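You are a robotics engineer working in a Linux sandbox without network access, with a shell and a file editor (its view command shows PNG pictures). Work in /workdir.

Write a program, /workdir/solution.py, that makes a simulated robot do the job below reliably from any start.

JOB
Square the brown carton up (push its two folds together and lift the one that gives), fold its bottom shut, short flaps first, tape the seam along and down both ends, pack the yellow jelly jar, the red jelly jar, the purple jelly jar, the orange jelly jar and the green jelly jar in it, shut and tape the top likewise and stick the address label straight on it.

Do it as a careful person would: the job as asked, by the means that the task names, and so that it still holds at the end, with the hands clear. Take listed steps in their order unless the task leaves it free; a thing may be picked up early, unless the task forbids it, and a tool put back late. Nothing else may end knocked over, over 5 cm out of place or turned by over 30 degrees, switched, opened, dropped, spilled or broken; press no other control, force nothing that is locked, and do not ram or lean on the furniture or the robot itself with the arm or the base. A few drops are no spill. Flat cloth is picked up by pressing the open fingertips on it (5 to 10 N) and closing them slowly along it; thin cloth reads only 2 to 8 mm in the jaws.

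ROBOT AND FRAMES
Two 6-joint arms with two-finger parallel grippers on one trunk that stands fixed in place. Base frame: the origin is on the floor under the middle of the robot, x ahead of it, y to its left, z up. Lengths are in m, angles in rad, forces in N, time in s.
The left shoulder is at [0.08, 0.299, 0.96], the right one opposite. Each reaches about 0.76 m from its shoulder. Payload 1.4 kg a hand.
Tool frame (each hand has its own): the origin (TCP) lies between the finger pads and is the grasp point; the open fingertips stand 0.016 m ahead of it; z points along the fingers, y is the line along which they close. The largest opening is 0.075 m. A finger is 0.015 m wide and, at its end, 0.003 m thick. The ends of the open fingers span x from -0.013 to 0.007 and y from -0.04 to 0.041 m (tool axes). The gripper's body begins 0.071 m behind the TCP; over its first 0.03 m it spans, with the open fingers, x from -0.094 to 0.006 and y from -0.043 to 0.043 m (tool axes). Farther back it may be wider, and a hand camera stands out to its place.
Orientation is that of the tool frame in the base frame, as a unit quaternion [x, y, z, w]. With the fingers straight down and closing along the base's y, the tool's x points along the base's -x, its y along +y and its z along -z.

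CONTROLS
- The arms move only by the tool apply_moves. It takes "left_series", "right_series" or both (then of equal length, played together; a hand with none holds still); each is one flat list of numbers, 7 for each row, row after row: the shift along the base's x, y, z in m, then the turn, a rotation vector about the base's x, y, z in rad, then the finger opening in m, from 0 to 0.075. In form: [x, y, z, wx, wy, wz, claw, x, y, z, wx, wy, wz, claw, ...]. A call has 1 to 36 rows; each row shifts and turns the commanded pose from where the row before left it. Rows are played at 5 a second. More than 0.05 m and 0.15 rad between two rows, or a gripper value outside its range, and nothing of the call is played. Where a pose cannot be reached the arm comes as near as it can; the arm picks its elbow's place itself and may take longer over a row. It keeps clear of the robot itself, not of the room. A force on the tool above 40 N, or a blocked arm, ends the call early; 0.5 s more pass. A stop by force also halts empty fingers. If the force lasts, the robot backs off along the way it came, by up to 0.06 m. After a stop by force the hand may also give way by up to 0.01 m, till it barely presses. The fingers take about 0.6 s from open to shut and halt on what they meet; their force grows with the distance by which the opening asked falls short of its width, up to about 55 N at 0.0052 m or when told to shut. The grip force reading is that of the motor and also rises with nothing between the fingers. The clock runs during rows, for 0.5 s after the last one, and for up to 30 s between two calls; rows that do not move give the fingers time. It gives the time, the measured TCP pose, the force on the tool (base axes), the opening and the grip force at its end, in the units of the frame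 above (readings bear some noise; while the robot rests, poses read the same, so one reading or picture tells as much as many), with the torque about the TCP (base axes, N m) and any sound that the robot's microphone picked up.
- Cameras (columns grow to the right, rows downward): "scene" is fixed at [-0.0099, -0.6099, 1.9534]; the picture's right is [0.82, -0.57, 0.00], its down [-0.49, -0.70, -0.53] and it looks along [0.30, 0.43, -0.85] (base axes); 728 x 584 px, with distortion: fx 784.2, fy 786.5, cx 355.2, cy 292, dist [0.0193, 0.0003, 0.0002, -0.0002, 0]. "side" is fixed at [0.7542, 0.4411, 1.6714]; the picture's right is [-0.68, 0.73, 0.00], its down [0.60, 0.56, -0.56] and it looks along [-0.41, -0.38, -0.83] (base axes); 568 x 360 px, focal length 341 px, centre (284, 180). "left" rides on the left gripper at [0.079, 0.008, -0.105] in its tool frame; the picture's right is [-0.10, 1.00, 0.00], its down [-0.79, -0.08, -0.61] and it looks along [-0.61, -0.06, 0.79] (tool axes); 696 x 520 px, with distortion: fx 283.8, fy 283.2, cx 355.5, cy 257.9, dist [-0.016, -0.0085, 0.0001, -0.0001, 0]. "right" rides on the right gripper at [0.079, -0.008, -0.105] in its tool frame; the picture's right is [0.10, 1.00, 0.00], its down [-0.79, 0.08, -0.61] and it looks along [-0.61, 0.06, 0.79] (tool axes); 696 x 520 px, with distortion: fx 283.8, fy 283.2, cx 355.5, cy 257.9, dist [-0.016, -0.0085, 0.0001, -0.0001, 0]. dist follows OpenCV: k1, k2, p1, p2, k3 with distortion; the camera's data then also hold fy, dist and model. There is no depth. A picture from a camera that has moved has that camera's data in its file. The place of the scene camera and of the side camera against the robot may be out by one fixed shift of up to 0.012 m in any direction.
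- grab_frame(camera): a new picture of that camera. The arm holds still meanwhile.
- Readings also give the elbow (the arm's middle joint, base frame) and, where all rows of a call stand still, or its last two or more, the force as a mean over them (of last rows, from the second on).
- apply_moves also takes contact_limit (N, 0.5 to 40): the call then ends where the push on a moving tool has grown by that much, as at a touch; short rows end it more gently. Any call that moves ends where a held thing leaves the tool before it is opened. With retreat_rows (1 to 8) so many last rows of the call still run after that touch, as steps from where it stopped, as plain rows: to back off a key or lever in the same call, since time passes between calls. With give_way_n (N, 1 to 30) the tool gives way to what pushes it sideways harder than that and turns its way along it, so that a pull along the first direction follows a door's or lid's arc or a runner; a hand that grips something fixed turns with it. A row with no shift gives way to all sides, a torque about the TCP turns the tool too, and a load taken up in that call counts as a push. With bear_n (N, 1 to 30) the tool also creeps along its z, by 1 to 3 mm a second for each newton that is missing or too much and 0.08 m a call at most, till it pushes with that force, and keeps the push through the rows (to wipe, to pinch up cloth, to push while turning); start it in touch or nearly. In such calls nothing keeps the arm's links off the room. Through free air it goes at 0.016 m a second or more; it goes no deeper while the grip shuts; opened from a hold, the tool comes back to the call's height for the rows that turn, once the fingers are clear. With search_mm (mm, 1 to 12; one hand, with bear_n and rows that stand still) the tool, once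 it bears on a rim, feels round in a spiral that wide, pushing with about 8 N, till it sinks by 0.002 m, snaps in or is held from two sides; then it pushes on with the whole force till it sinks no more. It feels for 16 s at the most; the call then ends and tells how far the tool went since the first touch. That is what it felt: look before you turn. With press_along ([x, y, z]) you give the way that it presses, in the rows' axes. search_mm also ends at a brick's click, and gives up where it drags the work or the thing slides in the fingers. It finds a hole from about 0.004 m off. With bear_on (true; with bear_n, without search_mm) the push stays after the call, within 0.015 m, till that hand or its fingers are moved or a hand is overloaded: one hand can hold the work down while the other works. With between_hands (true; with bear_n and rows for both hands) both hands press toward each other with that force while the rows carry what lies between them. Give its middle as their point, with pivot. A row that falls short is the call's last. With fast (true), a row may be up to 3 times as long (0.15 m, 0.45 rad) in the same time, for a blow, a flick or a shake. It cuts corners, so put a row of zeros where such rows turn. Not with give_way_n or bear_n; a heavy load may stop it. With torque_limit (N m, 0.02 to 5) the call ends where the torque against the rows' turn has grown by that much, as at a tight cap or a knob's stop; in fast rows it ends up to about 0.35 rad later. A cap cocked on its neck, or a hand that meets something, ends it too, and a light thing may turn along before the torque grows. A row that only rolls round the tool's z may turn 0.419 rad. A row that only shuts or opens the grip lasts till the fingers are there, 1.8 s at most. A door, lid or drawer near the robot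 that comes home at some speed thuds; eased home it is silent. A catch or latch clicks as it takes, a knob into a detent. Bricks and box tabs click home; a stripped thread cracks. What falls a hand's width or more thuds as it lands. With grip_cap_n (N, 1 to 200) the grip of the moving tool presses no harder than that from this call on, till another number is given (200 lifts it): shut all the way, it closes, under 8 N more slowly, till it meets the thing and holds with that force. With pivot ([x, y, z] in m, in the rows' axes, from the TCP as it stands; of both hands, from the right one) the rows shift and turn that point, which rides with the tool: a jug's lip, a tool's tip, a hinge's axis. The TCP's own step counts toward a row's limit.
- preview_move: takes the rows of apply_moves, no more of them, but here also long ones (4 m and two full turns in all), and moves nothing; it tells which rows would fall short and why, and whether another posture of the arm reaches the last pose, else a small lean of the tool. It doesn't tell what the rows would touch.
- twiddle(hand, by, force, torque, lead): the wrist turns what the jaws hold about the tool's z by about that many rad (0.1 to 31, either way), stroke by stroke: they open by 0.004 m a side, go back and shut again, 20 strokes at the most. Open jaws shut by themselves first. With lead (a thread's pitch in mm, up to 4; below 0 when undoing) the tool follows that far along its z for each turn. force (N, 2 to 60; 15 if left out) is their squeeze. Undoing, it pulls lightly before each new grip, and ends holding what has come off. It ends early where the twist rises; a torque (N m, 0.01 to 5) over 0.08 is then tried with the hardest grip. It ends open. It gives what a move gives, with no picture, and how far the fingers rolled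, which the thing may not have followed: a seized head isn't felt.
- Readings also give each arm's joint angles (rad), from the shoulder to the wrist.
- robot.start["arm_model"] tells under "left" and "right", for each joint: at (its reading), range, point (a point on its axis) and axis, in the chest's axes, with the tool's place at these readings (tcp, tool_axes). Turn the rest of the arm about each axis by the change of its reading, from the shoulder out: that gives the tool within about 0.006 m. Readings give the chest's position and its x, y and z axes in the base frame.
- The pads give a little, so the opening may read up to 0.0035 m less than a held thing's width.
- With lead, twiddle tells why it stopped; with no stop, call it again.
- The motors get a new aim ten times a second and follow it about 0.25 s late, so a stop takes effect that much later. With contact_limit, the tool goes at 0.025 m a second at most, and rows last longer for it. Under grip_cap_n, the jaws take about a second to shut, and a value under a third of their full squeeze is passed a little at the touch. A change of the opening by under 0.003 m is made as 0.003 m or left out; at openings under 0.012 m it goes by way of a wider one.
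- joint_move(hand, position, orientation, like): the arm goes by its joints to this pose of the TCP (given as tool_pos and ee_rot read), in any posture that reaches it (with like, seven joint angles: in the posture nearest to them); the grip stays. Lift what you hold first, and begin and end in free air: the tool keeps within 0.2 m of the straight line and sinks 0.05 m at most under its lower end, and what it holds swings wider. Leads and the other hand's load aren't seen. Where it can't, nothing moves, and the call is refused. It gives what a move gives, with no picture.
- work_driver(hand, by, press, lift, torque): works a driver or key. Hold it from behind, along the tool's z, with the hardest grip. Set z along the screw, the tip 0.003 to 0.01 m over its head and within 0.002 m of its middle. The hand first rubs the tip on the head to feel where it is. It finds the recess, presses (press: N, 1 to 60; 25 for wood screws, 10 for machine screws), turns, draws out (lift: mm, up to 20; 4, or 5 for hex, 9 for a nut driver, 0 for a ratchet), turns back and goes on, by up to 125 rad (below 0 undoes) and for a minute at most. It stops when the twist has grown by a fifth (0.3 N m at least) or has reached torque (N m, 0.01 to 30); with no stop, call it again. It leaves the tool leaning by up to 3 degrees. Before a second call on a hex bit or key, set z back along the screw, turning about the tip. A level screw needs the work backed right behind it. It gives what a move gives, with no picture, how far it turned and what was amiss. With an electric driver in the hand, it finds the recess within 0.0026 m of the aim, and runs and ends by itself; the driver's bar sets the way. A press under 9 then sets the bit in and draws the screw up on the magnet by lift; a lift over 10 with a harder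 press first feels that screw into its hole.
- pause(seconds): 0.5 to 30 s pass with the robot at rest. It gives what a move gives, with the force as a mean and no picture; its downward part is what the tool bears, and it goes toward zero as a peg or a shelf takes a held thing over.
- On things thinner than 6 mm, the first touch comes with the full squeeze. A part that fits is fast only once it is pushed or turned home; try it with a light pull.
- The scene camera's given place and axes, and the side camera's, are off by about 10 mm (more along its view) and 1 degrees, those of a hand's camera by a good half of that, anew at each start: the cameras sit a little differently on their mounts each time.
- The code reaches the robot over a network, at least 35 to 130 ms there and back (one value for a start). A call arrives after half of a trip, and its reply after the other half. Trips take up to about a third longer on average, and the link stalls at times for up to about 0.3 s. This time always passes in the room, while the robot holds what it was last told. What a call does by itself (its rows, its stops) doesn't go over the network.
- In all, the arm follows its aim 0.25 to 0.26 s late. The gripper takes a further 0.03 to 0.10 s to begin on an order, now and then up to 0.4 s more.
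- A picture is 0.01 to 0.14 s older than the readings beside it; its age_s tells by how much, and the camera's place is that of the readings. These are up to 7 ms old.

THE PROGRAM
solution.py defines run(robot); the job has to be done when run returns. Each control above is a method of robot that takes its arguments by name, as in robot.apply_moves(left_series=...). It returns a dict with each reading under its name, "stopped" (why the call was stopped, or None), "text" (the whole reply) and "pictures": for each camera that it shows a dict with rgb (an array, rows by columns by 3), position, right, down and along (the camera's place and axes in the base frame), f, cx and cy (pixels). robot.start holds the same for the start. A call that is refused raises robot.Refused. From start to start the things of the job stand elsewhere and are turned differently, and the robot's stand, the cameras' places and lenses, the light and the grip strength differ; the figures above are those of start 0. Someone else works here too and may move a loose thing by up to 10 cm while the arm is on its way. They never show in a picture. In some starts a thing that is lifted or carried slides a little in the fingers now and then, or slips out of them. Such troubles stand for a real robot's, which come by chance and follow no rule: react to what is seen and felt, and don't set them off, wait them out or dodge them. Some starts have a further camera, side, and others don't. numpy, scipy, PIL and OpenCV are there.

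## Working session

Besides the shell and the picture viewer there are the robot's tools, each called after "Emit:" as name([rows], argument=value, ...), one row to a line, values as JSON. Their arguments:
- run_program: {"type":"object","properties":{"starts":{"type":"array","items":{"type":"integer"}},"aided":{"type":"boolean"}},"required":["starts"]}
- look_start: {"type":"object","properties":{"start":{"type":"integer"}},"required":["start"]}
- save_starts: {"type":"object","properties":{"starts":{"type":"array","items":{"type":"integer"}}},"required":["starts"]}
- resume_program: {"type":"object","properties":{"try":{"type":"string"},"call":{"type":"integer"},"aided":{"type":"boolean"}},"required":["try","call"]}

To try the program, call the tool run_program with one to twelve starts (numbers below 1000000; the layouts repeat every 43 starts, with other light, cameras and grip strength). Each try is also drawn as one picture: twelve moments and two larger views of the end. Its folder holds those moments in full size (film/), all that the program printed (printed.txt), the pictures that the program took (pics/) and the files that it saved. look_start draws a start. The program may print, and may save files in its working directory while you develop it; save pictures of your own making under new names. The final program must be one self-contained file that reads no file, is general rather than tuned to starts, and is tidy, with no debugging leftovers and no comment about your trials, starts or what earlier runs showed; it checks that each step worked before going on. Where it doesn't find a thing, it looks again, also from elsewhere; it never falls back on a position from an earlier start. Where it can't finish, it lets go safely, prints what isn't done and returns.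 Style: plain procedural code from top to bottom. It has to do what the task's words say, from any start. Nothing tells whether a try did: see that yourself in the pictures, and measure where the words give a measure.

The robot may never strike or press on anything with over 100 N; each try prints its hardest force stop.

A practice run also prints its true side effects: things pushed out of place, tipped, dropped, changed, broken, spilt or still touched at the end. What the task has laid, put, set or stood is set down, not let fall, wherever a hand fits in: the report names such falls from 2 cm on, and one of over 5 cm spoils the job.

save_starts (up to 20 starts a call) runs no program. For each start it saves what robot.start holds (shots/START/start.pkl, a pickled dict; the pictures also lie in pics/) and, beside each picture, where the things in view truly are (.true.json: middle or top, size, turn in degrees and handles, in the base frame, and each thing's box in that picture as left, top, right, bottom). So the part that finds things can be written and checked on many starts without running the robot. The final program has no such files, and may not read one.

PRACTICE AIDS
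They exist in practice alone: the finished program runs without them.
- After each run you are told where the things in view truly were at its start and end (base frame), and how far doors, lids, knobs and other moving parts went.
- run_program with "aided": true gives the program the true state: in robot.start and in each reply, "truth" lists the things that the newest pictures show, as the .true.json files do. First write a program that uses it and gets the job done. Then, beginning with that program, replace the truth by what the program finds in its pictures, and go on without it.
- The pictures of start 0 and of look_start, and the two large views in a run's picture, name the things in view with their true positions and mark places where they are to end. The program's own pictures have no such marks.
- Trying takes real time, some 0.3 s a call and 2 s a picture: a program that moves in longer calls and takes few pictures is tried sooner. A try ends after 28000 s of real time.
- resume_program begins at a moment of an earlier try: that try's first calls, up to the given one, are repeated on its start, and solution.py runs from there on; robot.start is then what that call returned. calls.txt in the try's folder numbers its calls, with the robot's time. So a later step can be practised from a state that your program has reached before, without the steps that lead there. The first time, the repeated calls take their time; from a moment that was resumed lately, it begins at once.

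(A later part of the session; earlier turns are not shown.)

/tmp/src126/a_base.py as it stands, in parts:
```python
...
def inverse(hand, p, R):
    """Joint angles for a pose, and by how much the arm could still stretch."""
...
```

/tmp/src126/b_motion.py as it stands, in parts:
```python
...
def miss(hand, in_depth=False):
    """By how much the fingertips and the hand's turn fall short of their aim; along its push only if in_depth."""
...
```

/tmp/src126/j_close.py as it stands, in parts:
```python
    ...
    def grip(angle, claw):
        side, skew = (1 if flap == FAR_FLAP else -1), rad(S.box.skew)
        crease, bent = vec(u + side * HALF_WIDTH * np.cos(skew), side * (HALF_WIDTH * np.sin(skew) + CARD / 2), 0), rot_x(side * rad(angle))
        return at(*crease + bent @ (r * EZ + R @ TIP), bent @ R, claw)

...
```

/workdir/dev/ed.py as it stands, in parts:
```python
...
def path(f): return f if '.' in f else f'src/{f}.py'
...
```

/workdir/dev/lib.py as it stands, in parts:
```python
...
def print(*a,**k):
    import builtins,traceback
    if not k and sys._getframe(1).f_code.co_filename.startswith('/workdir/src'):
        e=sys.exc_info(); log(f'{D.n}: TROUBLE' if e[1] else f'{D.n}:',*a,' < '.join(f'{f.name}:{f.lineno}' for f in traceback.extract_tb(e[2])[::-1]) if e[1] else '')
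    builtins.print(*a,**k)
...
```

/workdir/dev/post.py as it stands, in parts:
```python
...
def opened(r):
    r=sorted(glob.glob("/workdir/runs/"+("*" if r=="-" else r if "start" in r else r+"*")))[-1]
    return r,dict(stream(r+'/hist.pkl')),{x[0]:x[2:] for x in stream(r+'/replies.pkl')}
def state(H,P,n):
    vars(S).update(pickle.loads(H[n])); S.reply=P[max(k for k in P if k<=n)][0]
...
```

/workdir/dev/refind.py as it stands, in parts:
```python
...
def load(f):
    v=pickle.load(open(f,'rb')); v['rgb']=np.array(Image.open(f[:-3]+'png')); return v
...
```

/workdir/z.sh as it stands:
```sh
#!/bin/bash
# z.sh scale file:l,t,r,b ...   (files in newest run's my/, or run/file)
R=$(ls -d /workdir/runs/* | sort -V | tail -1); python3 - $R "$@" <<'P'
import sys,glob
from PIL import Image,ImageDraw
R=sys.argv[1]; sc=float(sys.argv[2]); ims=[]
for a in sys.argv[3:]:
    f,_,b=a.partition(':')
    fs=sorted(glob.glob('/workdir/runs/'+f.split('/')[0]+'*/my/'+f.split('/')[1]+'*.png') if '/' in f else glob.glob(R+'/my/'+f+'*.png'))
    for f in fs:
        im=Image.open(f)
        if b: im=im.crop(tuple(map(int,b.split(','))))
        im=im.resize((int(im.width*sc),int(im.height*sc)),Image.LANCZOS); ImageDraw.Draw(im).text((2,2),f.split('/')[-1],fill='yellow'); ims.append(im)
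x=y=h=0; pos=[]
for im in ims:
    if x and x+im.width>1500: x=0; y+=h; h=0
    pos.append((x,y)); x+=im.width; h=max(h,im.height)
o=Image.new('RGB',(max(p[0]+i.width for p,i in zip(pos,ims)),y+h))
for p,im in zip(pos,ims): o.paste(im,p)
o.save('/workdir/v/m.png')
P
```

```bash
cd /workdir; cat > /tmp/a.py <<'E'
import sys; sys.path.insert(0,'/workdir/dev')
from post import *
np.set_printoptions(precision=1,suppress=True,linewidth=200)
r,H,P=opened('126_start53')
for n in (283,284,286,288,290,292,335,336,429,430,563,565,570,575):
    if n not in P: continue
    state(H,P,n); h=LEFT
    qc=inverse(h,*S.command[h])[0]
    print(n,P[n][1],np.degrees(S.joints[h]),'cmd-read',np.degrees(qc-S.joints[h]),'trim',np.degrees(S.trim[h]),S.reply['left_torque'],S.reply['left_elbow'])
print(np.degrees(S.errors[LEFT][:6]))
print(P[284][0]['text'][:900])
E
python3 /tmp/a.py; ./z.sh 1 126_start53/569 126_start53/567
```

```text
283 close [-43.4 -15.8 105.9   0.4 -19.5  35.9] cmd-read [ 0.3  0.1  0.1 -0.6 -0.7 -0.2] trim [ 0.1  0.2  0.1 -0.7 -0.5 -0.4] [0.09, 0.04, -0.07] [0.0221, 0.3358, 1.2139]
284 hand_over [-43.4 -15.1 106.6   3.6 -19.4  33.8] cmd-read [ 0.1 -1.2 -1.4 -5.6  0.   2.1] trim [0. 0. 0. 0. 0. 0.] [-0.22, 0.26, -0.03] [0.0251, 0.3333, 1.2149]
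286 back_off [-43.6  -8.9  84.4  23.9 -19.3  33.8] cmd-read [ 0.4 -1.5 -3.1 -7.8 -0.1  2.1] trim [0. 0. 0. 0. 0. 0.] [-0.29, 0.18, -0.03] [0.0449, 0.3139, 1.2211]
288 back_off [-43.5  -9.   83.8  21.  -18.7  33.9] cmd-read [ 0.2 -1.4 -2.5 -5.  -0.7  2. ] trim [0. 0. 0. 0. 0. 0.] [-0.1, 0.31, -0.01] [0.045, 0.3152, 1.2209]
290 travel [-43.5  -9.   83.8  22.2 -18.7  33.9] cmd-read [ 0.2 -1.4 -2.5 -6.1 -0.7  2. ] trim [0. 0. 0. 0. 0. 0.] [-0.22, 0.17, 0.03] [0.045, 0.3152, 1.2209]
292 travel [-43.2 -13.8 104.8   9.1 -20.1  33.7] cmd-read [-0.1 -1.2 -1.3 -5.3  0.1  1.9] trim [0. 0. 0. 0. 0. 0.] [-0.26, 0.22, 0.0] [0.0281, 0.3301, 1.2161]
335 travel [-41.8 -15.1 107.2   6.2 -22.9  33.3] cmd-read [ 0.1 -1.1 -1.3 -5.4  0.   1.9] trim [0. 0. 0. 0. 0. 0.] [-0.29, 0.26, 0.02] [0.023, 0.333, 1.2151]
336 ease [-41.8 -15.  107.6   6.8 -23.2  32.7] cmd-read [ 0.1 -1.1 -1.3 -5.3  0.1  1.9] trim [0. 0. 0. 0. 0. 0.] [0.04, 0.04, -0.01] [0.024, 0.3322, 1.2149]
430 pack_jar [-41.3  42.4  53.1  80.1  12.3  75.1] cmd-read [ 0.1 -0.1 -0.4  0.3  0.7 -0.4] trim [0. 0. 0. 0. 0. 0.] [0.03, 0.02, 0.01] [0.2089, 0.169, 1.1551]
563 take_jar [33.2 37.1 74.9 68.   0.5 -3.3] cmd-read [ 0.1 -1.  -1.2  1.8  0.   0.1] trim [0. 0. 0. 0. 0. 0.] [0.03, -0.02, 0.03] [0.21, 0.3978, 1.1711]
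565 travel [-45.6  42.7  40.3  80.8   6.9  70.8] cmd-read [-0.1 -0.9  0.2  4.7  0.8  0.6] trim [0. 0. 0. 0. 0. 0.] [-0.37, -0.25, 0.01] [0.199, 0.1578, 1.154]
570 pack_jar [-45.9  49.3  40.2  80.    6.6  70.9] cmd-read [ 0.1 -0.2 -1.1  6.   0.5  0. ] trim [-0.   0.3 -1.2  3.4 -0.1 -0. ] [-0.32, -0.29, -0.04] [0.213, 0.142, 1.1319]
575 settle [-45.9  49.6  39.1  79.9   6.5  70.8] cmd-read [-0.  -0.3 -1.   8.1  0.6  0.1] trim [0. 0. 0. 0. 0. 0.] [-0.41, -0.39, 0.01] [0.2141, 0.1411, 1.1309]
[ 1.7  0.2  0.4  5.1 -0.5  2.6]
time_s: 478.3
left_tool_pos: [0.3521, -0.0208, 1.2105]
left_ee_rot: [0.542, 0.498, -0.18, 0.653]
left_ft_force: [0.6, 0.3, -1.7]
left_mean force: [0.31, -0.35, -1.88]
left_torque: [-0.22, 0.26, -0.03]
left_opening: 0.0216
left_gripper_force: 53.0
left_joint angles: [0.757, -0.264, 0.0, 1.861, 0.063, 1.232, -0.59]
left_elbow: [0.0251, 0.3333, 1.2149]
right_tool_pos: [0.3915, -0.0018, 1.1659]
right_ee_rot: [0.323, 0.784, 0.488, -0.206]
right_ft_force: [-0.8, 0.1, -1.6]
right_mean force: [-1.18, -0.2, -0.87]
right_torque: [0.04, 0.02, 0.02]
right_opening: 0.06
right_gripper_force: 1.0
right_joint angles: [0.356, 0.311, 0.0, 1.262, 0.958, 0.564, 1.482]
right_elbow: [0.1541, -0.2649, 1.211]
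left joints allow a turn about the tool's z of: [1.396, -2.618]
right joints allow a turn about the tool's z of: [0.524, -3.665]
chest position: [-0.0001, 0.0002, 0.9602]
chest axes: [[1.0, 0.0, 0.0], [0.0
```

View /workdir/v/m.png

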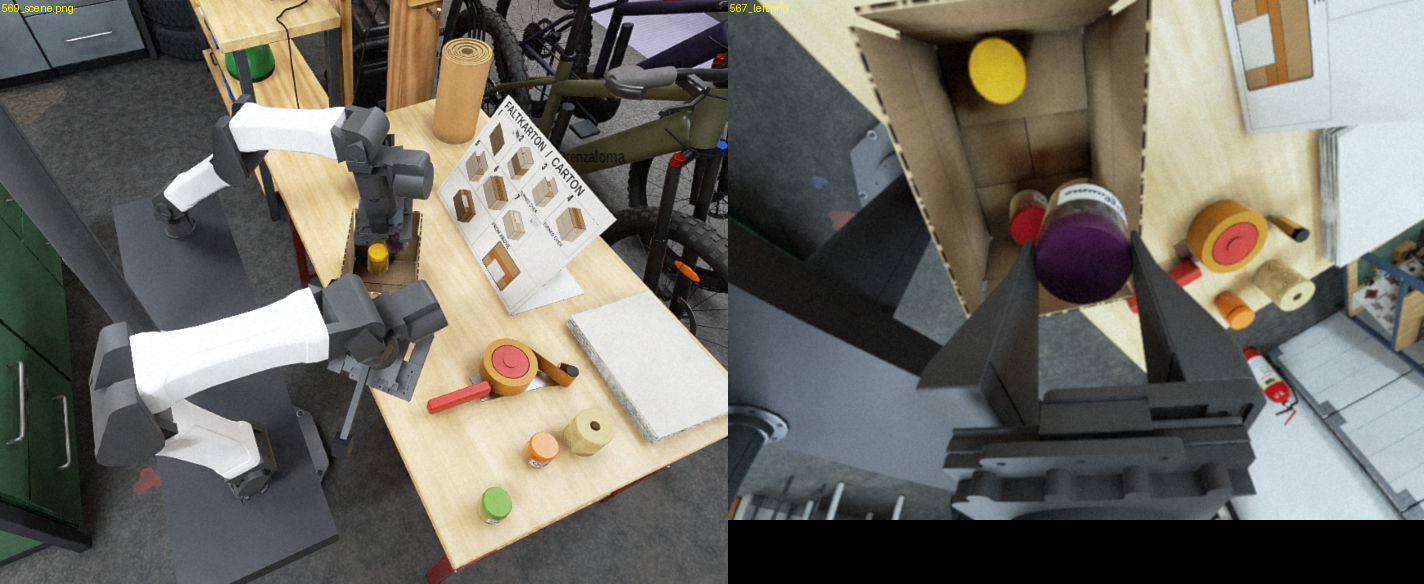

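```bash
cd /workdir; cat > /tmp/a.py <<'E'
import sys; sys.path.insert(0,'/workdir/dev')
from post import *
np.set_printoptions(precision=1,suppress=True,linewidth=200)
for r in sorted(glob.glob('runs/12[56]_*')):
    r,H,P=opened(r.split('/')[1]); rows={h:[] for h in HANDS}; ho=[]
    ns=[n for n in sorted(P) if n in H and n>45]
    for i,n in enumerate(ns):
        state(H,P,n)
        for h in HANDS:
            qc=inverse(h,*S.command[h])[0]; rows[h].append(np.r_[n,np.degrees(S.joints[h]),np.degrees(qc-S.joints[h])])
        if P[n][1]=='hand_over' and P[ns[i-1]][1]=='close' and S.grip[LEFT]: ho.append((n,(miss(LEFT)[:3]*1e3).round(),np.degrees(S.joints[LEFT]),rows[LEFT][-1][7:]))
    for h in HANDS:
        A=np.array(rows[h]); k=A[:,4].argmax(); e=np.degrees(S.errors[h][:6])
        print(r.split('/')[-1],h[0],'off',e[3:],'maxpitch',A[k,4].round(1),'true',(A[k,4]+e[3]).round(1),'lag',A[A[:,4]>A[k,4]-1.5,10].max().round(1),'| yaw',(A[:,5].min()+e[4]).round(),(A[:,5].max()+e[4]).round(),'roll',(A[:,6].min()+e[5]).round(),(A[:,6].max()+e[5]).round(), *(ho[0] if ho and h==LEFT else ()))
print([ (j['range']) for j in pickle.load(open('shots/10/start.pkl','rb'))['arm_model']['left']['joints']] if 0 else pickle.load(open('shots/10/start.pkl','rb'))['arm_model']['left'])
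E
python3 /tmp/a.py | cut -c1-250
```

```text
125_start0 l off [ 1.7 -1.  -1.4] maxpitch 86.2 true 87.9 lag 0.1 | yaw -74.0 27.0 roll -100.0 85.0 264 [-0.  1.  0.] [-42.2 -16.  106.2   4.2 -19.5  39.8] [ 0.1 -1.  -1.7 -6.  -0.2  2.2]
125_start0 r off [ 0.6 -2.2  2.8] maxpitch 87.5 true 88.1 lag -1.1 | yaw -63.0 65.0 roll -106.0 89.0
125_start1 l off [ 3.5 -0.2 -1.4] maxpitch 84.7 true 88.2 lag 2.3 | yaw -73.0 33.0 roll -101.0 84.0 331 [-0. -0. -0.] [-42.2 -16.1 107.1   1.4 -20.6  39.8] [-0.  -0.9 -2.  -5.6  0.1  2.3]
125_start1 r off [ 1.1  1.9 -2.4] maxpitch 86.1 true 87.2 lag 1.0 | yaw -60.0 65.0 roll -115.0 89.0
125_start12 l off [ 0.5 -0.9  5.9] maxpitch 88.0 true 88.5 lag -1.5 | yaw -72.0 20.0 roll -101.0 88.0 371 [-1.  1.  4.] [-40.3 -15.4 106.4   5.4 -19.6  32.6] [-0.1 -1.3 -1.7 -6.   0.3  2.2]
125_start12 r off [ 3.2 -0.1 -2. ] maxpitch 85.2 true 88.4 lag 0.2 | yaw -61.0 65.0 roll -106.0 89.0
125_start19 l off [ 1.9 -0.1 -1.4] maxpitch 86.0 true 87.9 lag 0.0 | yaw -47.0 53.0 roll -103.0 98.0
125_start19 r off [-2.2  2.1 -2. ] maxpitch 85.3 true 83.1 lag 0.4 | yaw -53.0 47.0 roll -75.0 55.0
125_start21 l off [-1.1 -0.7 -1.1] maxpitch 86.0 true 84.9 lag 1.2 | yaw -66.0 21.0 roll -106.0 73.0 325 [0. 1. 1.] [-40.4 -16.  107.    6.5 -19.8  39.1] [-0.1 -1.  -1.9 -5.6  0.1  2.5]
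125_start21 r off [ 1.6 -1.7  1.9] maxpitch 85.9 true 87.5 lag 1.2 | yaw -59.0 65.0 roll -111.0 89.0
125_start29 l off [-3.4  1.5 -1.6] maxpitch 86.1 true 82.7 lag 0.8 | yaw -33.0 23.0 roll -97.0 72.0 361 [ 0.  1. -1.] [-40.3 -16.1 106.6   8.9 -21.6  39.7] [-0.2 -1.1 -1.7 -5.3  0.4  2.5]
125_start29 r off [-0.8 -0.8 -0.3] maxpitch 86.5 true 85.7 lag -0.2 | yaw -56.0 70.0 roll -108.0 89.0
125_start3 l off [ 1.6  0.4 -1.3] maxpitch 86.5 true 88.1 lag -0.1 | yaw -75.0 32.0 roll -101.0 85.0 323 [1. 0. 3.] [-42.2 -16.1 107.1   4.  -21.1  39.8] [ 0.6 -1.8 -1.2 -6.1 -0.5  1.9]
125_start3 r off [-0.5 -0.7  1.3] maxpitch 85.8 true 85.2 lag 1.8 | yaw -62.0 65.0 roll -106.0 102.0
125_start35 l off [0.6 2.1 2.4] maxpitch 86.3 true 86.9 lag 2.0 | yaw -70.0 34.0 roll -104.0 79.0 380 [-1.  1.  1.] [-39.2 -15.7 106.9   4.8 -22.6  36.2] [ 0.2 -1.1 -2.1 -5.5 -0.7  2.2]
125_start35 r off [ 2.7 -1.2 -0.9] maxpitch 85.0 true 87.7 lag 1.8 | yaw -60.0 65.0 roll -119.0 117.0
125_start38 l off [-5.  -0.3  3.7] maxpitch 87.6 true 82.6 lag -0.4 | yaw -72.0 27.0 roll -99.0 89.0 387 [-1.  2.  1.] [-38.4 -14.8 106.1  11.1 -21.3  34.6] [-0.8 -1.6 -1.2 -5.6  1.2  2.3]
125_start38 r off [ 1.6  1.  -4. ] maxpitch 86.5 true 88.2 lag 0.0 | yaw -61.0 65.0 roll -106.0 90.0
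125_start5 l off [-0.4 -1.5  3.6] maxpitch 85.8 true 85.3 lag 2.3 | yaw -74.0 23.0 roll -101.0 85.0 277 [-1.  1.  5.] [-40.4 -15.2 106.5   6.  -19.3  35.2] [-0.4 -1.3 -2.1 -5.6  0.6  2.1]
125_start5 r off [2.7 1.  4.1] maxpitch 84.9 true 87.6 lag 1.9 | yaw -60.0 65.0 roll -106.0 89.0
125_start60 l off [-0.9  2.   1. ] maxpitch 87.8 true 86.8 lag -0.5 | yaw -73.0 33.0 roll -94.0 82.0 251 [-0.  1. -0.] [-43.1 -15.5 105.4   7.4 -22.7  37.1] [-0.2 -1.1 -1.4 -6.   0.1  2.5]
125_start60 r off [-5.5  1.5 -3.2] maxpitch 87.7 true 82.2 lag -11.2 | yaw -61.0 65.0 roll -91.0 89.0
125_start8 l off [ 1.  -0.6 -0.7] maxpitch 86.6 true 87.6 lag 0.4 | yaw -72.0 67.0 roll -101.0 91.0 277 [-0.  0. -1.] [-39.9 -15.4 106.3   4.6 -21.1  39.5] [-0.  -0.9 -1.6 -6.   0.   2.2]
125_start8 r off [ 3.2  0.  -1.5] maxpitch 84.4 true 87.6 lag 1.1 | yaw -63.0 65.0 roll -105.0 89.0
126_start45 l off [-2.1  0.  -0.1] maxpitch 86.0 true 83.9 lag 0.1 | yaw -47.0 53.0 roll -55.0 77.0
126_start45 r off [ 1.1 -0.4 -0.9] maxpitch 85.8 true 86.9 lag 0.2 | yaw -53.0 47.0 roll -77.0 55.0
126_start47 l off [ 0.3  1.4 -1.5] maxpitch 86.1 true 86.4 lag 0.7 | yaw -75.0 69.0 roll -99.0 91.0 269 [-1.  1. -1.] [-43.  -16.  106.    5.7 -21.2  39.3] [-0.2 -1.5 -1.4 -5.3 -0.1  2.5]
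126_start47 r off [-3.6 -0.8  3.6] maxpitch 86.8 true 83.2 lag 0.6 | yaw -60.0 65.0 roll -105.0 89.0
126_start49 l off [ 2.6  1.1 -0.3] maxpitch 85.7 true 88.3 lag 1.9 | yaw -71.0 29.0 roll -101.0 81.0 371 [-1. -0.  1.] [-39.8 -15.3 106.4   2.6 -23.4  39. ] [-0.1 -1.3 -1.4 -6.1  0.3  2.7]
126_start49 r off [ 2.7 -0.3  0.7] maxpitch 84.7 true 87.4 lag 3.2 | yaw -60.0 66.0 roll -106.0 88.0
126_start50 l off [ 1.3 -0.8  3.5] maxpitch 86.0 true 87.3 lag 1.5 | yaw -75.0 68.0 roll -99.0 86.0 272 [-2.  0.  2.] [-44.4 -15.9 106.7   4.  -18.5  35. ] [-0.2 -1.4 -1.2 -5.4 -0.2  2.1]
126_start50 r off [-2.8 -0.  -4.5] maxpitch 87.3 true 84.5 lag -0.2 | yaw -64.0 65.0 roll -105.0 89.0
126_start52 l off [ 0.6  3.2 -1.1] maxpitch 85.8 true 86.4 lag 1.4 | yaw -74.0 31.0 roll -102.0 84.0 303 [-0.  1.  1.] [-41.  -15.2 106.    5.1 -23.8  39.5] [ 0.1 -1.3 -1.4 -5.5 -0.   2.2]
126_start52 r off [-1.   0.3  1.6] maxpitch 86.9 true 85.9 lag 0.6 | yaw -62.0 66.0 roll -106.0 88.0
126_start53 l off [ 5.1 -0.5  2.6] maxpitch 81.8 true 86.9 lag 5.6 | yaw -74.0 30.0 roll -100.0 85.0 284 [0. 0. 0.] [-43.4 -15.1 106.6   3.6 -19.4  33.8] [ 0.1 -1.2 -1.4 -5.6  0.   2.1]
126_start53 r off [1.5 2.1 1.7] maxpitch 81.3 true 82.8 lag 0.5 | yaw -64.0 65.0 roll -81.0 90.0
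126_start54 l off [ 2.5  1.2 -0.7] maxpitch 80.8 true 83.3 lag 1.6 | yaw -15.0 24.0 roll -88.0 80.0
126_start54 r off [ 0.6 -1.4 -0.6] maxpitch 67.3 true 67.9 lag 0.3 | yaw -22.0 55.0 roll -107.0 37.0
126_start56 l off [ 1.  -0.8 -1.6] maxpitch 86.0 true 87.0 lag 0.9 | yaw -73.0 64.0 roll -102.0 83.0 277 [ 1.  2. -1.] [-42.1 -15.7 105.6   5.1 -19.8  40.3] [ 0.2 -1.  -1.6 -5.9  0.3  2.3]
126_start56 r off [ 0.1  2.6 -3.1] maxpitch 86.4 true 86.5 lag 0.7 | yaw -58.0 65.0 roll -106.0 89.0
126_start62 l off [ 1.8 -0.1 -2.9] maxpitch 85.5 true 87.3 lag 3.6 | yaw -74.0 62.0 roll -103.0 84.0 329 [-1.  0.  1.] [-43.2 -15.7 106.    4.2 -20.5  41.5] [ 0.1 -1.  -2.1 -5.9 -0.3  2.3]
126_start62 r off [-2.3  2.1 -2. ] maxpitch 86.6 true 84.3 lag 0.7 | yaw -61.0 65.0 roll -106.0 90.0
126_start66 l off [ 1.2 -0.1 -3. ] maxpitch 81.4 true 82.6 lag 0.4 | yaw -82.0 36.0 roll -97.0 84.0 274 [-1. -1.  0.] [-43.4 -15.2 105.7   4.9 -20.1  41.4] [-0.  -1.  -1.5 -6.4 -0.4  2. ]
126_start66 r off [-2.2  1.5  1.6] maxpitch 85.0 true 82.8 lag 0.7 | yaw -61.0 65.0 roll -94.0 89.0
126_start72 l off [-3.5  1.5 -0.7] maxpitch 85.1 true 81.5 lag 0.5 | yaw -15.0 29.0 roll -102.0 67.0
126_start72 r off [-0.8 -0.8  0.3] maxpitch 77.0 true 76.2 lag -0.1 | yaw -13.0 71.0 roll -70.0 21.0
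126_start77 l off [-0.1 -0.4  2.5] maxpitch 86.3 true 86.2 lag 1.1 | yaw -73.0 29.0 roll -100.0 83.0 305 [-1.  1.  1.] [-40.9 -15.7 106.2   6.1 -21.1  35.9] [ 0.3 -1.4 -1.7 -5.3 -0.6  2. ]
126_start77 r off [ 0.3 -0.3  1.4] maxpitch 88.6 true 88.8 lag -3.3 | yaw -61.0 65.0 roll -106.0 89.0
{'at': [-0.76253, 0.07086, 0.0, 1.8141, 1.24494, 1.58232, -0.76271], 'range': [[-2.58309, 3.01942], [-1.53589, 2.05949], [0.0, 0.0], [0.03491, 3.05433], [-1.53589, 1.53589], [0.03491, 3.10669], [-2.05949, 2.05949]], 'point': [[0.06, 0.3, -0.0409], [0
```

```bash
cd /workdir; cat src/e_see.py src/f_find.py; cat dev/refind.py
```

```text
# ---------------------------------------------------------------- seeing

def project(view, points):
    """Pixels of points, and which of them the picture shows beside the arms."""
    local = (points - view["place"]) @ view["axes"]
    xy = local[..., :2] / np.maximum(local[..., 2:], 0.02)
    K, dist = lens(view)
    r2 = np.minimum((xy * xy).sum(-1, keepdims=True), 3)
    pixels = xy * (1 + dist[0] * r2 + dist[1] * r2 * r2) * (K[0, 0], K[1, 1]) + K[:2, 2]
    index = np.clip(pixels + 0.5, 0, np.array(view["free"].shape[::-1]) - 1).astype(int)
    return pixels, view["free"][index[..., 1], index[..., 0]] & (local[..., 2] > 0.03)


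def free_pixels(view):
    """Where neither the arms nor the picture's border are in the way."""
    free = np.zeros(view["rgb"].shape[:2], np.uint8)
    free[4:-4, 4:-4] = 1
    around = np.vstack([np.eye(3), -np.eye(3), CORNERS / np.sqrt(3)])
    outlines = [project(dict(view, free=free), ball[:3] + around * (ball[3] * 1.1 + 0.002))[0] for ball in view["arms"]
                if (ball[:3] - view["place"]) @ view["axes"][:, 2] > ball[3] + 0.02]
    if view["hand"] in HANDS:
        errors = S.errors[view["hand"]]
        tool = dict(view, place=view["mount"][0] + errors[6:9], axes=turn(errors[9:]) @ view["mount"][1], free=free)
        inner, outer = view["claw"] / 2 - 0.003, view["claw"] / 2 + 0.004
        finger = np.array([(0.009, inner, 0.017), (0.009, outer + 0.002, 0.017), (-0.012, inner, 0.017), (-0.09, inner, -0.04),
                           (-0.09, outer + 0.03, -0.04), (0.01, outer + 0.032, -0.038), (0.01, inner, -0.05), (0.01, outer + 0.03, -0.055)])
        palm = np.array([(x, y, z) for x in (-0.094, 0.01) for y in (-0.055, 0.055) for z in (-0.04, -0.085)])
        outlines += [project(tool, part)[0] for part in (finger, finger * (1, -1, 1), palm)]
    for outline in outlines:
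        cv2.fillConvexPoly(free, cv2.convexHull(outline.astype(np.int32)), 0)
    return free > 0


def sample(image, pixels):
    flat = pixels.reshape(-1, pixels.shape[-2], 2).astype(np.float32)
    return cv2.remap(image, flat, None, cv2.INTER_LINEAR).reshape(pixels.shape[:-1] + image.shape[2:])


def grid(low, high, z, step):
    x, y = np.meshgrid(np.arange(low[0], high[0], step), np.arange(low[1], high[1], step), indexing="ij")
    return np.stack([x, y, np.full_like(x, z)], -1)


def consensus(views, points):
    """For each point the median colour over the views that show it; zero where none does."""
    layers, count = np.zeros((len(views), *points.shape), np.float32), 0
    for view, layer in zip(views, layers):
        pixels, shown = project(view, points)
        layer[:] = np.where(shown[..., None], sample(view["smooth"], pixels), np.inf)
        count = count + shown[None, ..., None]
    layers.sort(axis=0)
    middle = np.take_along_axis(layers, np.maximum(count - 1, 0) // 2, 0) + np.take_along_axis(layers, count // 2, 0)
    return np.where(count > 0, middle / 2, 0)[0]


# An outline is a set of points on edges, the edges' directions, and boxes that can hide them.

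CORNERS = np.array([(a, b, c) for a in (-1, 1) for b in (-1, 1) for c in (-1, 1)], float)
ALONG_EDGE = np.array([-0.75, -0.45, -0.15, 0.15, 0.45, 0.75])
EDGE_POINTS = np.array([np.roll([t, a, b], k) for k in range(3) for a in (-1, 1) for b in (-1, 1) for t in ALONG_EDGE])
EDGE_WAYS = np.repeat(np.eye(3), 4 * len(ALONG_EDGE), axis=0)


def box_edges(boxes, sides=2):
    count = 4 * len(ALONG_EDGE) * sides
    return (np.vstack([m + (EDGE_POINTS[:count] * half) @ A.T for m, A, half in boxes]),
            np.vstack([EDGE_WAYS[:count] @ A.T for _, A, _ in boxes]))


def circle(middle, radius, count=24):
    a = np.linspace(0, 2 * np.pi, count, endpoint=False)
    return middle + radius * np.column_stack([np.cos(a), np.sin(a), 0 * a]), np.column_stack([-np.sin(a), np.cos(a), 0 * a])


def drum(middle, radius, half_height):
    """Boxes that fill an upright cylinder."""
    return [(middle, rot_z(a), vec(0.92 * radius, 0.38 * radius, half_height)) for a in np.arange(4) * np.pi / 4]


def outline_at(p, R, edges, boxes):
    return np.vstack([e[0] for e in edges]) @ R.T + p, np.vstack([e[1] for e in edges]) @ R.T, boxes_at(p, R, boxes)


def boxes_at(p, R, boxes):
    return [(p + R @ middle, R @ axes, half) for middle, axes, half in boxes]


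def hidden(points, eye, boxes):
    out = np.zeros(len(points), bool)
    for middle, axes, half in boxes:
        start, way = (points - middle) @ axes, (eye - points) @ axes + 1e-9
        a, b = (0.0003 - half - start) / way, (half - 0.0003 - start) / way
        out |= np.maximum(np.minimum(a, b).max(1), 0) < np.minimum(np.maximum(a, b).min(1), 1)
    return out


def across_edges(view, outline, reach):
    """The outline's visible points: which they are, their pixels, the normals there, and how much edge lies along these."""
    points, ways, boxes = outline
    pixels, shown = project(view, points)
    along = project(view, points + 0.001 * ways)[0] - pixels
    length = np.linalg.norm(along, axis=1, keepdims=True)
    keep = np.flatnonzero(shown & (length[:, 0] > 0.15) & ~hidden(points, view["place"], boxes))
    along = along[keep] / length[keep]
    normal = along[:, ::-1] * (1, -1)
    if not len(keep):
        return keep, pixels[keep], normal, np.zeros((0, 2 * reach + 1))
    line = pixels[keep, None] + np.arange(-reach - 1, reach + 2)[:, None] * normal[:, None]
    colours = np.array([sample(view["smooth"], line + t * along[:, None]) for t in (-4, -2, 0, 2, 4)])
    steps = colours[:, :, 2:] - colours[:, :, :-2]
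    strength = np.maximum(np.linalg.norm(steps.mean(0), axis=2) - np.linalg.norm(steps.std(0), axis=2), 0)
    index = np.clip(line[:, 1:-1], 0, np.array(view["free"].shape[::-1]) - 1).astype(int)
    return keep, pixels[keep], normal, strength * view["free"][index[..., 1], index[..., 0]]


def support(views, outline, tolerance=1.5):
    """Which points lie on an edge in the pictures (0 to 1), summed over the views, and in how many they are visible."""
    found, visible = np.zeros((2, len(outline[0])))
    reach = int(2 * tolerance) + 1
    for view in views:
        keep, _, _, strength = across_edges(view, outline, reach + 1)
        found[keep] += (edge_peaks(strength) * np.exp(-0.5 * (np.arange(-reach, reach + 1) / tolerance) ** 2)).max(1, initial=0)
        visible[keep] += 1
    return found, visible


def edge_peaks(strength):
    inner = strength[:, 1:-1]
    return inner ** 2 / (inner ** 2 + 36) * (inner >= np.maximum(strength[:, :-2], strength[:, 2:]))


def agreement(views, outline, tolerance=1.5):
    found, visible = support(views, outline, tolerance)
    return found.sum() / (visible.sum() + 5)


def fit_edges(views, shape, x, spread, scales=(4, 3, 3, 2, 1.5, 1.2)):
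    """Tunes the numbers x, each about as far as its spread, till shape(x) lies on the pictures' edges."""
    x0, spread = np.array(x, float), np.array(spread, float)
    z = np.zeros(len(x0))
    for scale in scales:
        outline = shape(x0 + z * spread)
        moved = np.array([shape(x0 + (z + 0.01 * d) * spread)[0] for d in np.eye(len(z))])
        reach = int(2.5 * scale) + 1
        offsets, slopes, peaks = np.arange(-reach, reach + 1), [], []
        for view in views:
            keep, pixels, normal, strength = across_edges(view, outline, reach + 1)
            slopes.append(np.einsum("kni,ni->nk", project(view, moved[:, keep])[0] - pixels, normal) / 0.01)
            peaks.append(edge_peaks(strength))
        slopes, peaks, change = np.vstack(slopes), np.vstack(peaks), np.zeros(len(z))
        for _ in range(4):
            weight = peaks * np.exp(-0.5 * ((offsets - (slopes @ change)[:, None]) / scale) ** 2)
            weight /= (weight.sum(1, keepdims=True) + 0.25) * (scale + 2) ** 2
            change = np.linalg.solve(slopes.T @ (slopes * weight.sum(1, keepdims=True)) + np.eye(len(z)), slopes.T @ (weight @ offsets) - z)
        z += change
    return x0 + z * spread, agreement(views, shape(x0 + z * spread))


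def best_matches(layers, points, pattern, yaws, count):
    """Slides and turns a pattern (for each top-down layer, rows of x, y and weight); gives x, y, yaw and score of its best places."""
    step = points[1, 0, 0] - points[0, 0, 0]
    size = int(max(np.hypot(*rows[:, :2].T).max() for rows in pattern) / step) + 2
    best, best_yaw = np.full((2, *points.shape[:2]), -1.0)
    for yaw in yaws:
        score = 0
        for layer, rows in zip(layers, pattern):
            kernel = np.zeros((2 * size + 1, 2 * size + 1), np.float32)
            np.add.at(kernel, tuple(np.round(rows[:, :2] @ rot_z(rad(yaw))[:2, :2].T / step).astype(int).T + size), rows[:, 2])
            score = score + cv2.filter2D(layer.astype(np.float32), -1, kernel, borderType=cv2.BORDER_CONSTANT)
        best_yaw[score > best], best = yaw, np.maximum(best, score)
    peaks = np.dstack([points[..., :2], best_yaw, best])[best == ndimage.maximum_filter(best, 7)]
    return peaks[np.argsort(-peaks[:, 3])[:count]]


# ---------------------------------------------------------------- finding the things

TABLE_LOW, TABLE_HIGH = (0.2, -0.8), (0.8, 0.72)
# hue, its tolerance, least and most saturation, least and most brightness
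COLOURS = {"yellow": (48, 9, 0.5, 1.2, 0.35, 1.2), "red": (-2, 15, 0.3, 1.2, 0.15, 1.2), "purple": (-62, 48, 0.15, 1.2, 0.08, 0.75),
           "orange": (25, 8, 0.48, 1.2, 0.4, 1.2), "green": (95, 30, 0.2, 1.2, 0.15, 1.2), "brown": (37, 20, 0.14, 0.65, 0.3, 1.2),
           "white": (0, 400, -1, 0.17, 0.55, 1.2), "dark": (0, 400, -1, 1.2, -1, 0.42)}


def colour_map(view, name):
    hue, tolerance, pale, vivid, dim, bright = COLOURS[name]
    h, s, v = cv2.split(cv2.cvtColor(view["smooth"] / 255, cv2.COLOR_RGB2HSV))
    margins = [(tolerance - abs((h - hue + 180) % 360 - 180)) / 4, (s - pale) / 0.1, (vivid - s) / 0.1, (v - dim) / 0.1, (bright - v) / 0.1]
    return np.clip(0.5 + np.min(margins, axis=0), 0, 1)


def colour_layer(views, points, name):
    """How many of the views that show each point give it that colour, as a share."""
    total, count = 0, 0.3
    for view in views:
        pixels, shown = project(view, points)
        total, count = total + shown * sample(colour_map(view, name), pixels), count + shown
    return total / count


def edge_layer(views, points):
    """How much of an edge the views agree on at each point, from 0 to 1."""
    top = consensus(views, points)
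    slope = np.linalg.norm([ndimage.gaussian_filter(top, (0.8, 0.8, 0), order=o) for o in ((1, 0, 0), (0, 1, 0))], axis=(0, 3))
    return ndimage.gaussian_filter(slope ** 2 / (slope ** 2 + 4), 0.8)


def weighted(points, total):
    return np.column_stack([points[:, :2], np.full(len(points), total / len(points))])


def patch(x0, x1, y0, y1):
    return grid((x0 + 0.001, y0 + 0.001), (x1, y1), 0, 0.002).reshape(-1, 3)


def ring(x, y, inner, outer):
    points = patch(-outer, outer, -outer, outer)
    distance = np.linalg.norm(points, axis=1)
    return points[(distance >= inner) & (distance <= outer)] + (x, y, 0)


def window(near, z):
    return grid(*((TABLE_LOW, TABLE_HIGH) if near is None else (near[:2] - 0.3, near[:2] + 0.3)), z, 0.002)


# The tape gun's frame: origin in the roller's middle, x away from the handle, y toward the roll, z along the roller.
# A jar's origin is in its foot; the label's is in its middle, with x toward the feeder's back.
GUN, LABEL, JARS = "tape gun", "address label", ("yellow", "red", "purple", "orange", "green")
ROLL, HANDLE = vec(-0.102, 0.0596, 0), (vec(-0.226, 0.0335, 0), np.eye(3), vec(0.063, 0.009, 0.0145))
JAR_RADIUS, JAR_HEIGHT, LABEL_HALF = 0.025, 0.065, vec(0.057, 0.038, 0)


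def kind(height, edges, boxes, layer, patterns, yaws, spread, nudges=()):
    """How a thing lies on the table, its edges and body, and the colours that it shows from above at the layer's height."""
    return SimpleNamespace(height=height, edges=edges, boxes=boxes, layer=layer, patterns=patterns, yaws=yaws, spread=spread, nudges=nudges)


FEEDER_RIM = np.vstack([patch(-0.025, 0.075, 0.042, 0.056), patch(-0.025, 0.075, -0.056, -0.042), patch(0.062, 0.078, -0.042, 0.042)])
KINDS = {name: kind(0, [circle(EZ * JAR_HEIGHT, 0.0234), circle(EZ * 0.0525, 0.0234)], drum(EZ * JAR_HEIGHT / 2, 0.024, JAR_HEIGHT / 2), 0.064,
                    {name: [weighted(ring(0, 0, 0, 0.023), 0.8), weighted(ring(0, 0, 0.028, 0.038), -0.55)],
                     "edge": [weighted(ring(0, 0, 0.021, 0.026), 0.6), weighted(ring(0, 0, 0, 0.016), -0.6)]}, [0], (0.005, 0.005, 0.001, 0.01))
         for name in JARS}
KINDS[GUN] = kind(0.029, [circle(ROLL + s * 0.025 * EZ, r, n) for s in (-1, 1) for r, n in ((0.053, 36), (0.0366, 24))]
                  + [circle(s * 0.025 * EZ, 0.011, 12) for s in (-1, 1)] + [box_edges([HANDLE], 3)],
                  [HANDLE] + drum(ROLL, 0.053, 0.025) + drum(0 * EZ, 0.011, 0.025), 0.05,
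                  {"red": [weighted(ring(*ROLL[:2], 0, 0.034), 0.5), weighted(ring(*ROLL[:2], 0.04, 0.05), -0.4),
                           weighted(patch(-0.28, -0.17, 0.024, 0.042), 0.5), weighted(patch(-0.28, -0.17, -0.001, 0.011), -0.2),
                           weighted(patch(-0.28, -0.17, 0.055, 0.067), -0.2)]}, np.arange(-60, 61, 2), (0.01, 0.01, 0.002, 3),
                  [(ROLL - rot_z(rad(a)) @ ROLL, a) for a in (-8, -4, 4, 8)])
KINDS[LABEL] = kind(0.075, [box_edges([(0 * EZ, np.eye(3), LABEL_HALF)])], [(vec(0.026, 0, -0.039), np.eye(3), vec(0.059, 0.06, 0.036))], 0.075,
                    {"white": [weighted(patch(-0.055, 0.055, -0.036, 0.036), 0.6), weighted(FEEDER_RIM, -0.3)], "dark": [weighted(FEEDER_RIM, 0.4)]},
                    np.arange(-70, 71, 2), (0.01, 0.01, 0.002, 3), [(0.006 * d, 0) for d in (EX, -EX, EY, -EY)])


def thing(name, p, R):
    overhang = [(0 * EZ, np.eye(3), LABEL_HALF + 0.003)] * (name == LABEL)
    return SimpleNamespace(p=p, R=R, boxes=boxes_at(p, R, KINDS[name].boxes + overhang))


def thing_outline(name, p, R):
    points, ways, boxes = outline_at(p, R, KINDS[name].edges, KINDS[name].boxes)
    return points, ways, boxes + (S.box.boxes if S.box and S.box.skew > 10 else [])


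def find_thing(views, name, last=None):
    """The thing where it stands on the table, or None; glare may hide its colour, so its last place is tried by its edges too."""
    sort, near = KINDS[name], last and last.p
    points = window(near, S.table + sort.layer)
    layers = [colour_layer(views, points, what) if what in COLOURS else edge_layer(views, points) for what in sort.patterns]
    vacant = gaps(np.dstack([points[..., :2], points[..., 2] * 0 + S.table + 0.03, points[..., 2] * 0]), thing_boxes(name)) > 0.004
    pattern = [np.vstack(rows) for rows in sort.patterns.values()]
    peaks = best_matches([layer * vacant * (points[..., 0] < BACK + 0.05) for layer in layers], points, pattern, sort.yaws, 5)
    if last:
        peaks = [*peaks, (*last.p[:2], yaw_of(last.R), 0.35)]

    def fit(p, yaw, rough):
        x, score = fit_edges(views, lambda v: thing_outline(name, v[:3], rot_z(rad(v[3]))), [*p[:2], S.table + sort.height, yaw], sort.spread)
        return score + 0.5 * (rough - 0.4), x[:3], x[3], rough

    _, p, yaw, rough = best = max((fit(peak[:2], *peak[2:]) for peak in peaks), key=lambda f: f[0])
    score, p, yaw, _ = max([best] + [fit(p + rot_z(rad(yaw)) @ by, yaw + a, rough) for by, a in sort.nudges], key=lambda f: f[0])
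    note(name, round(score, 2), round(rough, 2))
    return thing(name, p, rot_z(rad(yaw))) if score - 0.5 * max(rough - 0.4, 0) > 0.45 else None


def carton_outline(box):
    return *box_edges(box.boxes), box.boxes


def numbers(box):
    return vec(*box.middle[:2], box.table, box.yaw, box.skew, *box.flaps)


def remade(box, x):
    return carton(*x[:5], x[5:], box.stance, box.under)


def fit_carton(views, box, spread):
    x, score = fit_edges(views, lambda v: carton_outline(remade(box, v)), numbers(box), spread)
    return remade(box, x), score


def find_flat_carton(views, table, table_spread):
    edges, _, boxes = carton_outline(carton(0, 0, 0, 0, 2, [0] * 4, LYING, 0))
    lines = edges[~hidden(edges, EZ, boxes)]
    pattern = [np.vstack([weighted(lines, 1), weighted(np.vstack([lines + 0.009 * c for c in CORNERS[::2]]), -1)]),
               weighted(patch(-0.185, 0.185, -0.125, 0.125), 0.6)]
    points = window(None, table + 0.009)
    layers = [edge_layer(views, points), colour_layer(views, points, "brown")]
    fits = [fit_carton(views, carton(x, y, table, yaw, 2, [0] * 4, LYING, 0), [0.01, 0.01, table_spread, 2] + [0.1] * 5)
            for x, y, yaw, _ in best_matches(layers, points, pattern, np.arange(-150, -29, 1.5), 3)]
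    box, score = max(fits, key=lambda fit: fit[1])
    note("flat", round(score, 2))
    return box if score > 0.45 else None


def place_scene_camera(view):
    """Learns the fixed camera's errors from the edges of the things that the hands' cameras have found."""
    parts = [carton_outline(S.box)] + [thing_outline(name, t.p, t.R) for name, t in S.things.items()]
    points, ways, boxes = np.vstack([p[0] for p in parts]), np.vstack([p[1] for p in parts]), [b for p in parts for b in p[2]]
    shown = ~hidden(points, view["place"], boxes)
    points, ways, middle = points[shown] - view["place"], ways[shown], S.box.middle - view["place"]

    def seen_as(x):
        """x: the camera's shift, then its turn beyond that which keeps it on the carton."""
        Q = turn(x[3:] - np.cross(middle, x[:3]) / (middle @ middle))
        return view["place"] + (points - x[:3]) @ Q, ways @ Q, [], Q

    trials = [np.r_[0, 0, 0, view["axes"] @ (a, b, 0)] for a in np.arange(-0.04, 0.041, 0.005) for b in np.arange(-0.04, 0.041, 0.005)]
    trials.sort(key=lambda x: -agreement([view], seen_as(x)[:3], 3))
    x, score = max((fit_edges([view], lambda v: seen_as(v)[:3], x, [0.02] * 6, (5, 4, 3, 3, 2, 2, 1.5, 1.2)) for x in trials[:6]), key=lambda fit: fit[1])
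    S.errors[SCENE] = np.r_[x[:3], rotvec(seen_as(x)[3])]
    note("scene", round(score, 2), S.errors[SCENE])


def shrunk(view, by):
    smooth, free = (cv2.resize(a.astype(np.float32), None, fx=1 / by, fy=1 / by, interpolation=cv2.INTER_AREA) for a in (view["smooth"], view["free"]))
    return dict(view, smooth=smooth, free=free > 0.99, f=view["f"] / by, fy=view.get("fy", view["f"]) / by,
                cx=(view["cx"] + 0.5) / by - 0.5, cy=(view["cy"] + 0.5) / by - 0.5)


def follow_carton(views, box, place, yaw, skew, flaps):
    """The carton that the pictures show near the expected one, given how far each of its measures may be off."""
    spread = vec(place, place, 0.0015 if box.stance == LYING else 0.0002, yaw, skew, *np.broadcast_to(flaps, 4)) + 1e-4
    rough = [shrunk(v, 3) if v["hand"] in HANDS else v for v in views]

    def worth(x, pictures, tolerance):
        return agreement(pictures, carton_outline(remade(box, x)), tolerance) - 0.002 * (((x - numbers(box)) / spread) ** 2).sum()

    def fit(x, pictures, scales):
        return fit_edges(pictures, lambda v: carton_outline(remade(box, v)), x, np.minimum(spread, [0.01, 0.01, 1, 3, 4, 5, 5, 5, 5]), scales)[0]

    def with_best_flaps(x, pictures):
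        for k in 5 + np.flatnonzero(spread[5:] > 2):
            trials = [np.r_[x[:k], a, x[k + 1:]] for a in numbers(box)[k] + np.arange(-2.5 * spread[k], 2.5 * spread[k], 3) if -20 < a < 109]
            x = max([x] + trials, key=lambda t: worth(t, pictures, 1.5))
        return x

    starts = numbers(box) + spread * np.random.default_rng(0).normal(size=(int(20 + 6000 * place), 9)) * vec(1, 1, 0, 1, 1, 0, 0, 0, 0)
    starts = sorted([numbers(box), *starts], key=lambda x: -worth(x, rough, 4))[:8]
    starts = sorted((fit(x, rough, (4, 3, 2, 1.5)) for x in starts), key=lambda x: -worth(x, rough, 1.5))[:3]
    fits = [fit(fit(with_best_flaps(x, rough), rough, (2, 1.5)), views, (3, 2, 1.5, 1.2)) for x in starts]
    x = max(fits, key=lambda t: worth(t, views, 1.5))
    return remade(box, x), agreement(views, carton_outline(remade(box, x)))
"refind.py RUNDIRS: find the things again in the first survey's pictures"
from post import *
import lib
def load(f):
    v=pickle.load(open(f,'rb')); v['rgb']=np.array(Image.open(f[:-3]+'png')); return v
def one(r):
    H=dict(stream(r+'/hist.pkl')); P={x[0]:x[2:] for x in stream(r+'/replies.pkl')}; state(H,P,37); S.things={}
    T=P[min(P)][0].get('truth',[])
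    V=[place_view(v) for v in revive([load(f) for f in sorted(glob.glob(r+'/my/0[0-3]?_[lr]*.pkl'))][:18])]
    said=[]; lib.note=lambda *a:said.append(f'{a[0][:3]} {a[1]}/{a[2] if len(a)>2 else ""}'); t=time.time()
    S.box=find_flat_carton(V,USUAL_TABLE,0.01); S.table=S.box.table
    for n in (GUN, LABEL, "green", "purple", "red", "yellow", "orange"):
        f=find_thing(V,n)
        if f: S.things[n]=f; said[-1]+=f'({f.p[0]:.2f},{f.p[1]:.2f}'+(f',{yaw_of(f.R):.0f})' if n in (GUN,LABEL) else ')')
        else: said[-1]+=' MISSING'
    return os.path.basename(r)+' '+' '.join(said)+f' {time.time()-t:.0f}s'
if __name__=='__main__':
    from multiprocessing import Pool
    for x in Pool(3).imap(one,[f for a in sys.argv[1:] for f in sorted(glob.glob('/workdir/runs/'+a+'*'))]): print(x.replace('0.','.'))
```

```bash
cd /workdir; grep -v '^/' runs/126_start45/log.txt | grep -v '^ ' | cut -c1-170 | head -30; python3 - <<'E'
import sys; sys.path.insert(0,'/workdir/dev')
from post import *
r,H,P=opened('126_start45')
print([(t['name'],t['centre']) for t in P[min(P)][0]['truth'] if 'centre' in t])
r,H,P=opened('126_start53')
print([(t['name'],t['centre']) for t in P[min(P)][0]['truth'] if 'centre' in t])
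E
ls runs/126_start45/my | grep png | head -34 | tr '\n' ' '; ./z.sh 0.7 126_start45/004 126_start45/008 126_start45/012 126_start45/016 126_start53/443 126_start53/444
```

```text
0: STEP 0 finding the things 0 0
116: survey 0.74 0.93 1.12 1.06 0.75 1.0 0.74 0.39 0.39 [-1 0 0 -2 0 1] [-1 0 0 1 -1 0]
116: TROUBLE survey: not found: orange survey:46 < survey:111 < persist:59
126: see 0.63 (0.441,0.001) t-0 y-91 s2 [0 0 0 0] | rw2
242: survey 0.37 0.37 [-1 0 0 -2 0 -1] [-1 0 0 1 0 -1]
242: TROUBLE survey: not found: orange survey:46 < survey:111 < persist:59
252: see 0.61 (0.441,0.002) t1 y-91 s2 [0 0 0 0] | rw2
368: survey 0.41 0.39 [-1 0 0 -2 0 -1] [-1 0 0 1 0 -1]
368: TROUBLE survey: not found: orange survey:46 < survey:111 < persist:59
378: see 0.63 (0.438,0.002) t3 y-90 s2 [0 0 0 0] | rw2
494: survey 0.39 0.38 [-1 0 0 -2 0 -1] [-1 0 0 1 0 -1]
494: TROUBLE survey: not found: orange survey:46 < survey:111 < persist:59
504: see 0.62 (0.438,0.001) t1 y-90 s2 [0 0 0 0] | rw2
620: survey 0.41 0.38 [-1 0 0 -2 0 0] [-1 0 0 1 0 -1]
620: TROUBLE survey: not found: orange survey:46 < survey:111 < persist:59
FAIL Trouble('a step failed again and again') persist:63 < job:125 < run:5 < run:132
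end 626 972
[('brown carton', [0.495, 0.085, 0.742]), ('jelly jar', [0.414, 0.472, 0.772]), ('jelly jar', [0.374, 0.347, 0.772]), ('jelly jar', [0.682, 0.167, 0.772]), ('jelly jar', [0.408, -0.485, 0.772]), ('jelly jar', [0.54, -0.455, 0.772]), ('address label', [0.59, 0.305, 0.815]), ('red tape gun', [0.539, -0.303, 0.769]), ('brown carton left bottom flap', [0.41, 0.12, 0.748]), ('label feeder', [0.616, 0.305, 0.777]), ('brown carton right bottom flap', [0.41, -0.1, 0.744]), ('gift tag box', [0.62, 0.535, 0.755]), ('parcel twine', [0.66, -0.49, 0.778]), ('brown carton front bottom flap', [0.406, 0.085, 0.742]), ('brown carton back bottom flap', [0.406, -0.065, 0.751])]
[('brown carton', [0.465, 0.047, 0.742]), ('jelly jar', [0.398, 0.305, 0.772]), ('jelly jar', [0.511, 0.502, 0.772]), ('jelly jar', [0.392, 0.499, 0.772]), ('jelly jar', [0.561, -0.433, 0.772]), ('jelly jar', [0.432, -0.482, 0.772]), ('address label', [0.584, 0.342, 0.815]), ('brown carton right bottom flap', [0.362, -0.129, 0.744]), ('label feeder', [0.61, 0.343, 0.777]), ('red tape gun', [0.563, -0.27, 0.769]), ('brown carton right wall', [0.447, -0.137, 0.744]), ('brown carton back bottom flap', [0.362, -0.093, 0.751]), ('brown carton left bottom flap', [0.384, 0.091, 0.748]), ('parcel twine', [0.66, -0.44, 0.778]), ('brown carton back wall', [0.45, -0.102, 0.751])]
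003_left.png 004_right.png 007_left.png 008_right.png 011_left.png 012_right.png 015_left.png 016_right.png 019_left.png 020_right.png 023_left.png 024_right.png 027_left.png 028_right.png 031_left.png 032_right.png 035_left.png 036_right.png 039_left.png 042_left.png 045_left.png 048_left.png 051_left.png 054_left.png 058_right.png 061_right.png 064_right.png 067_right.png 070_right.png 073_right.png 076_scene.png 079_left.png 082_left.png 085_left.png 
```

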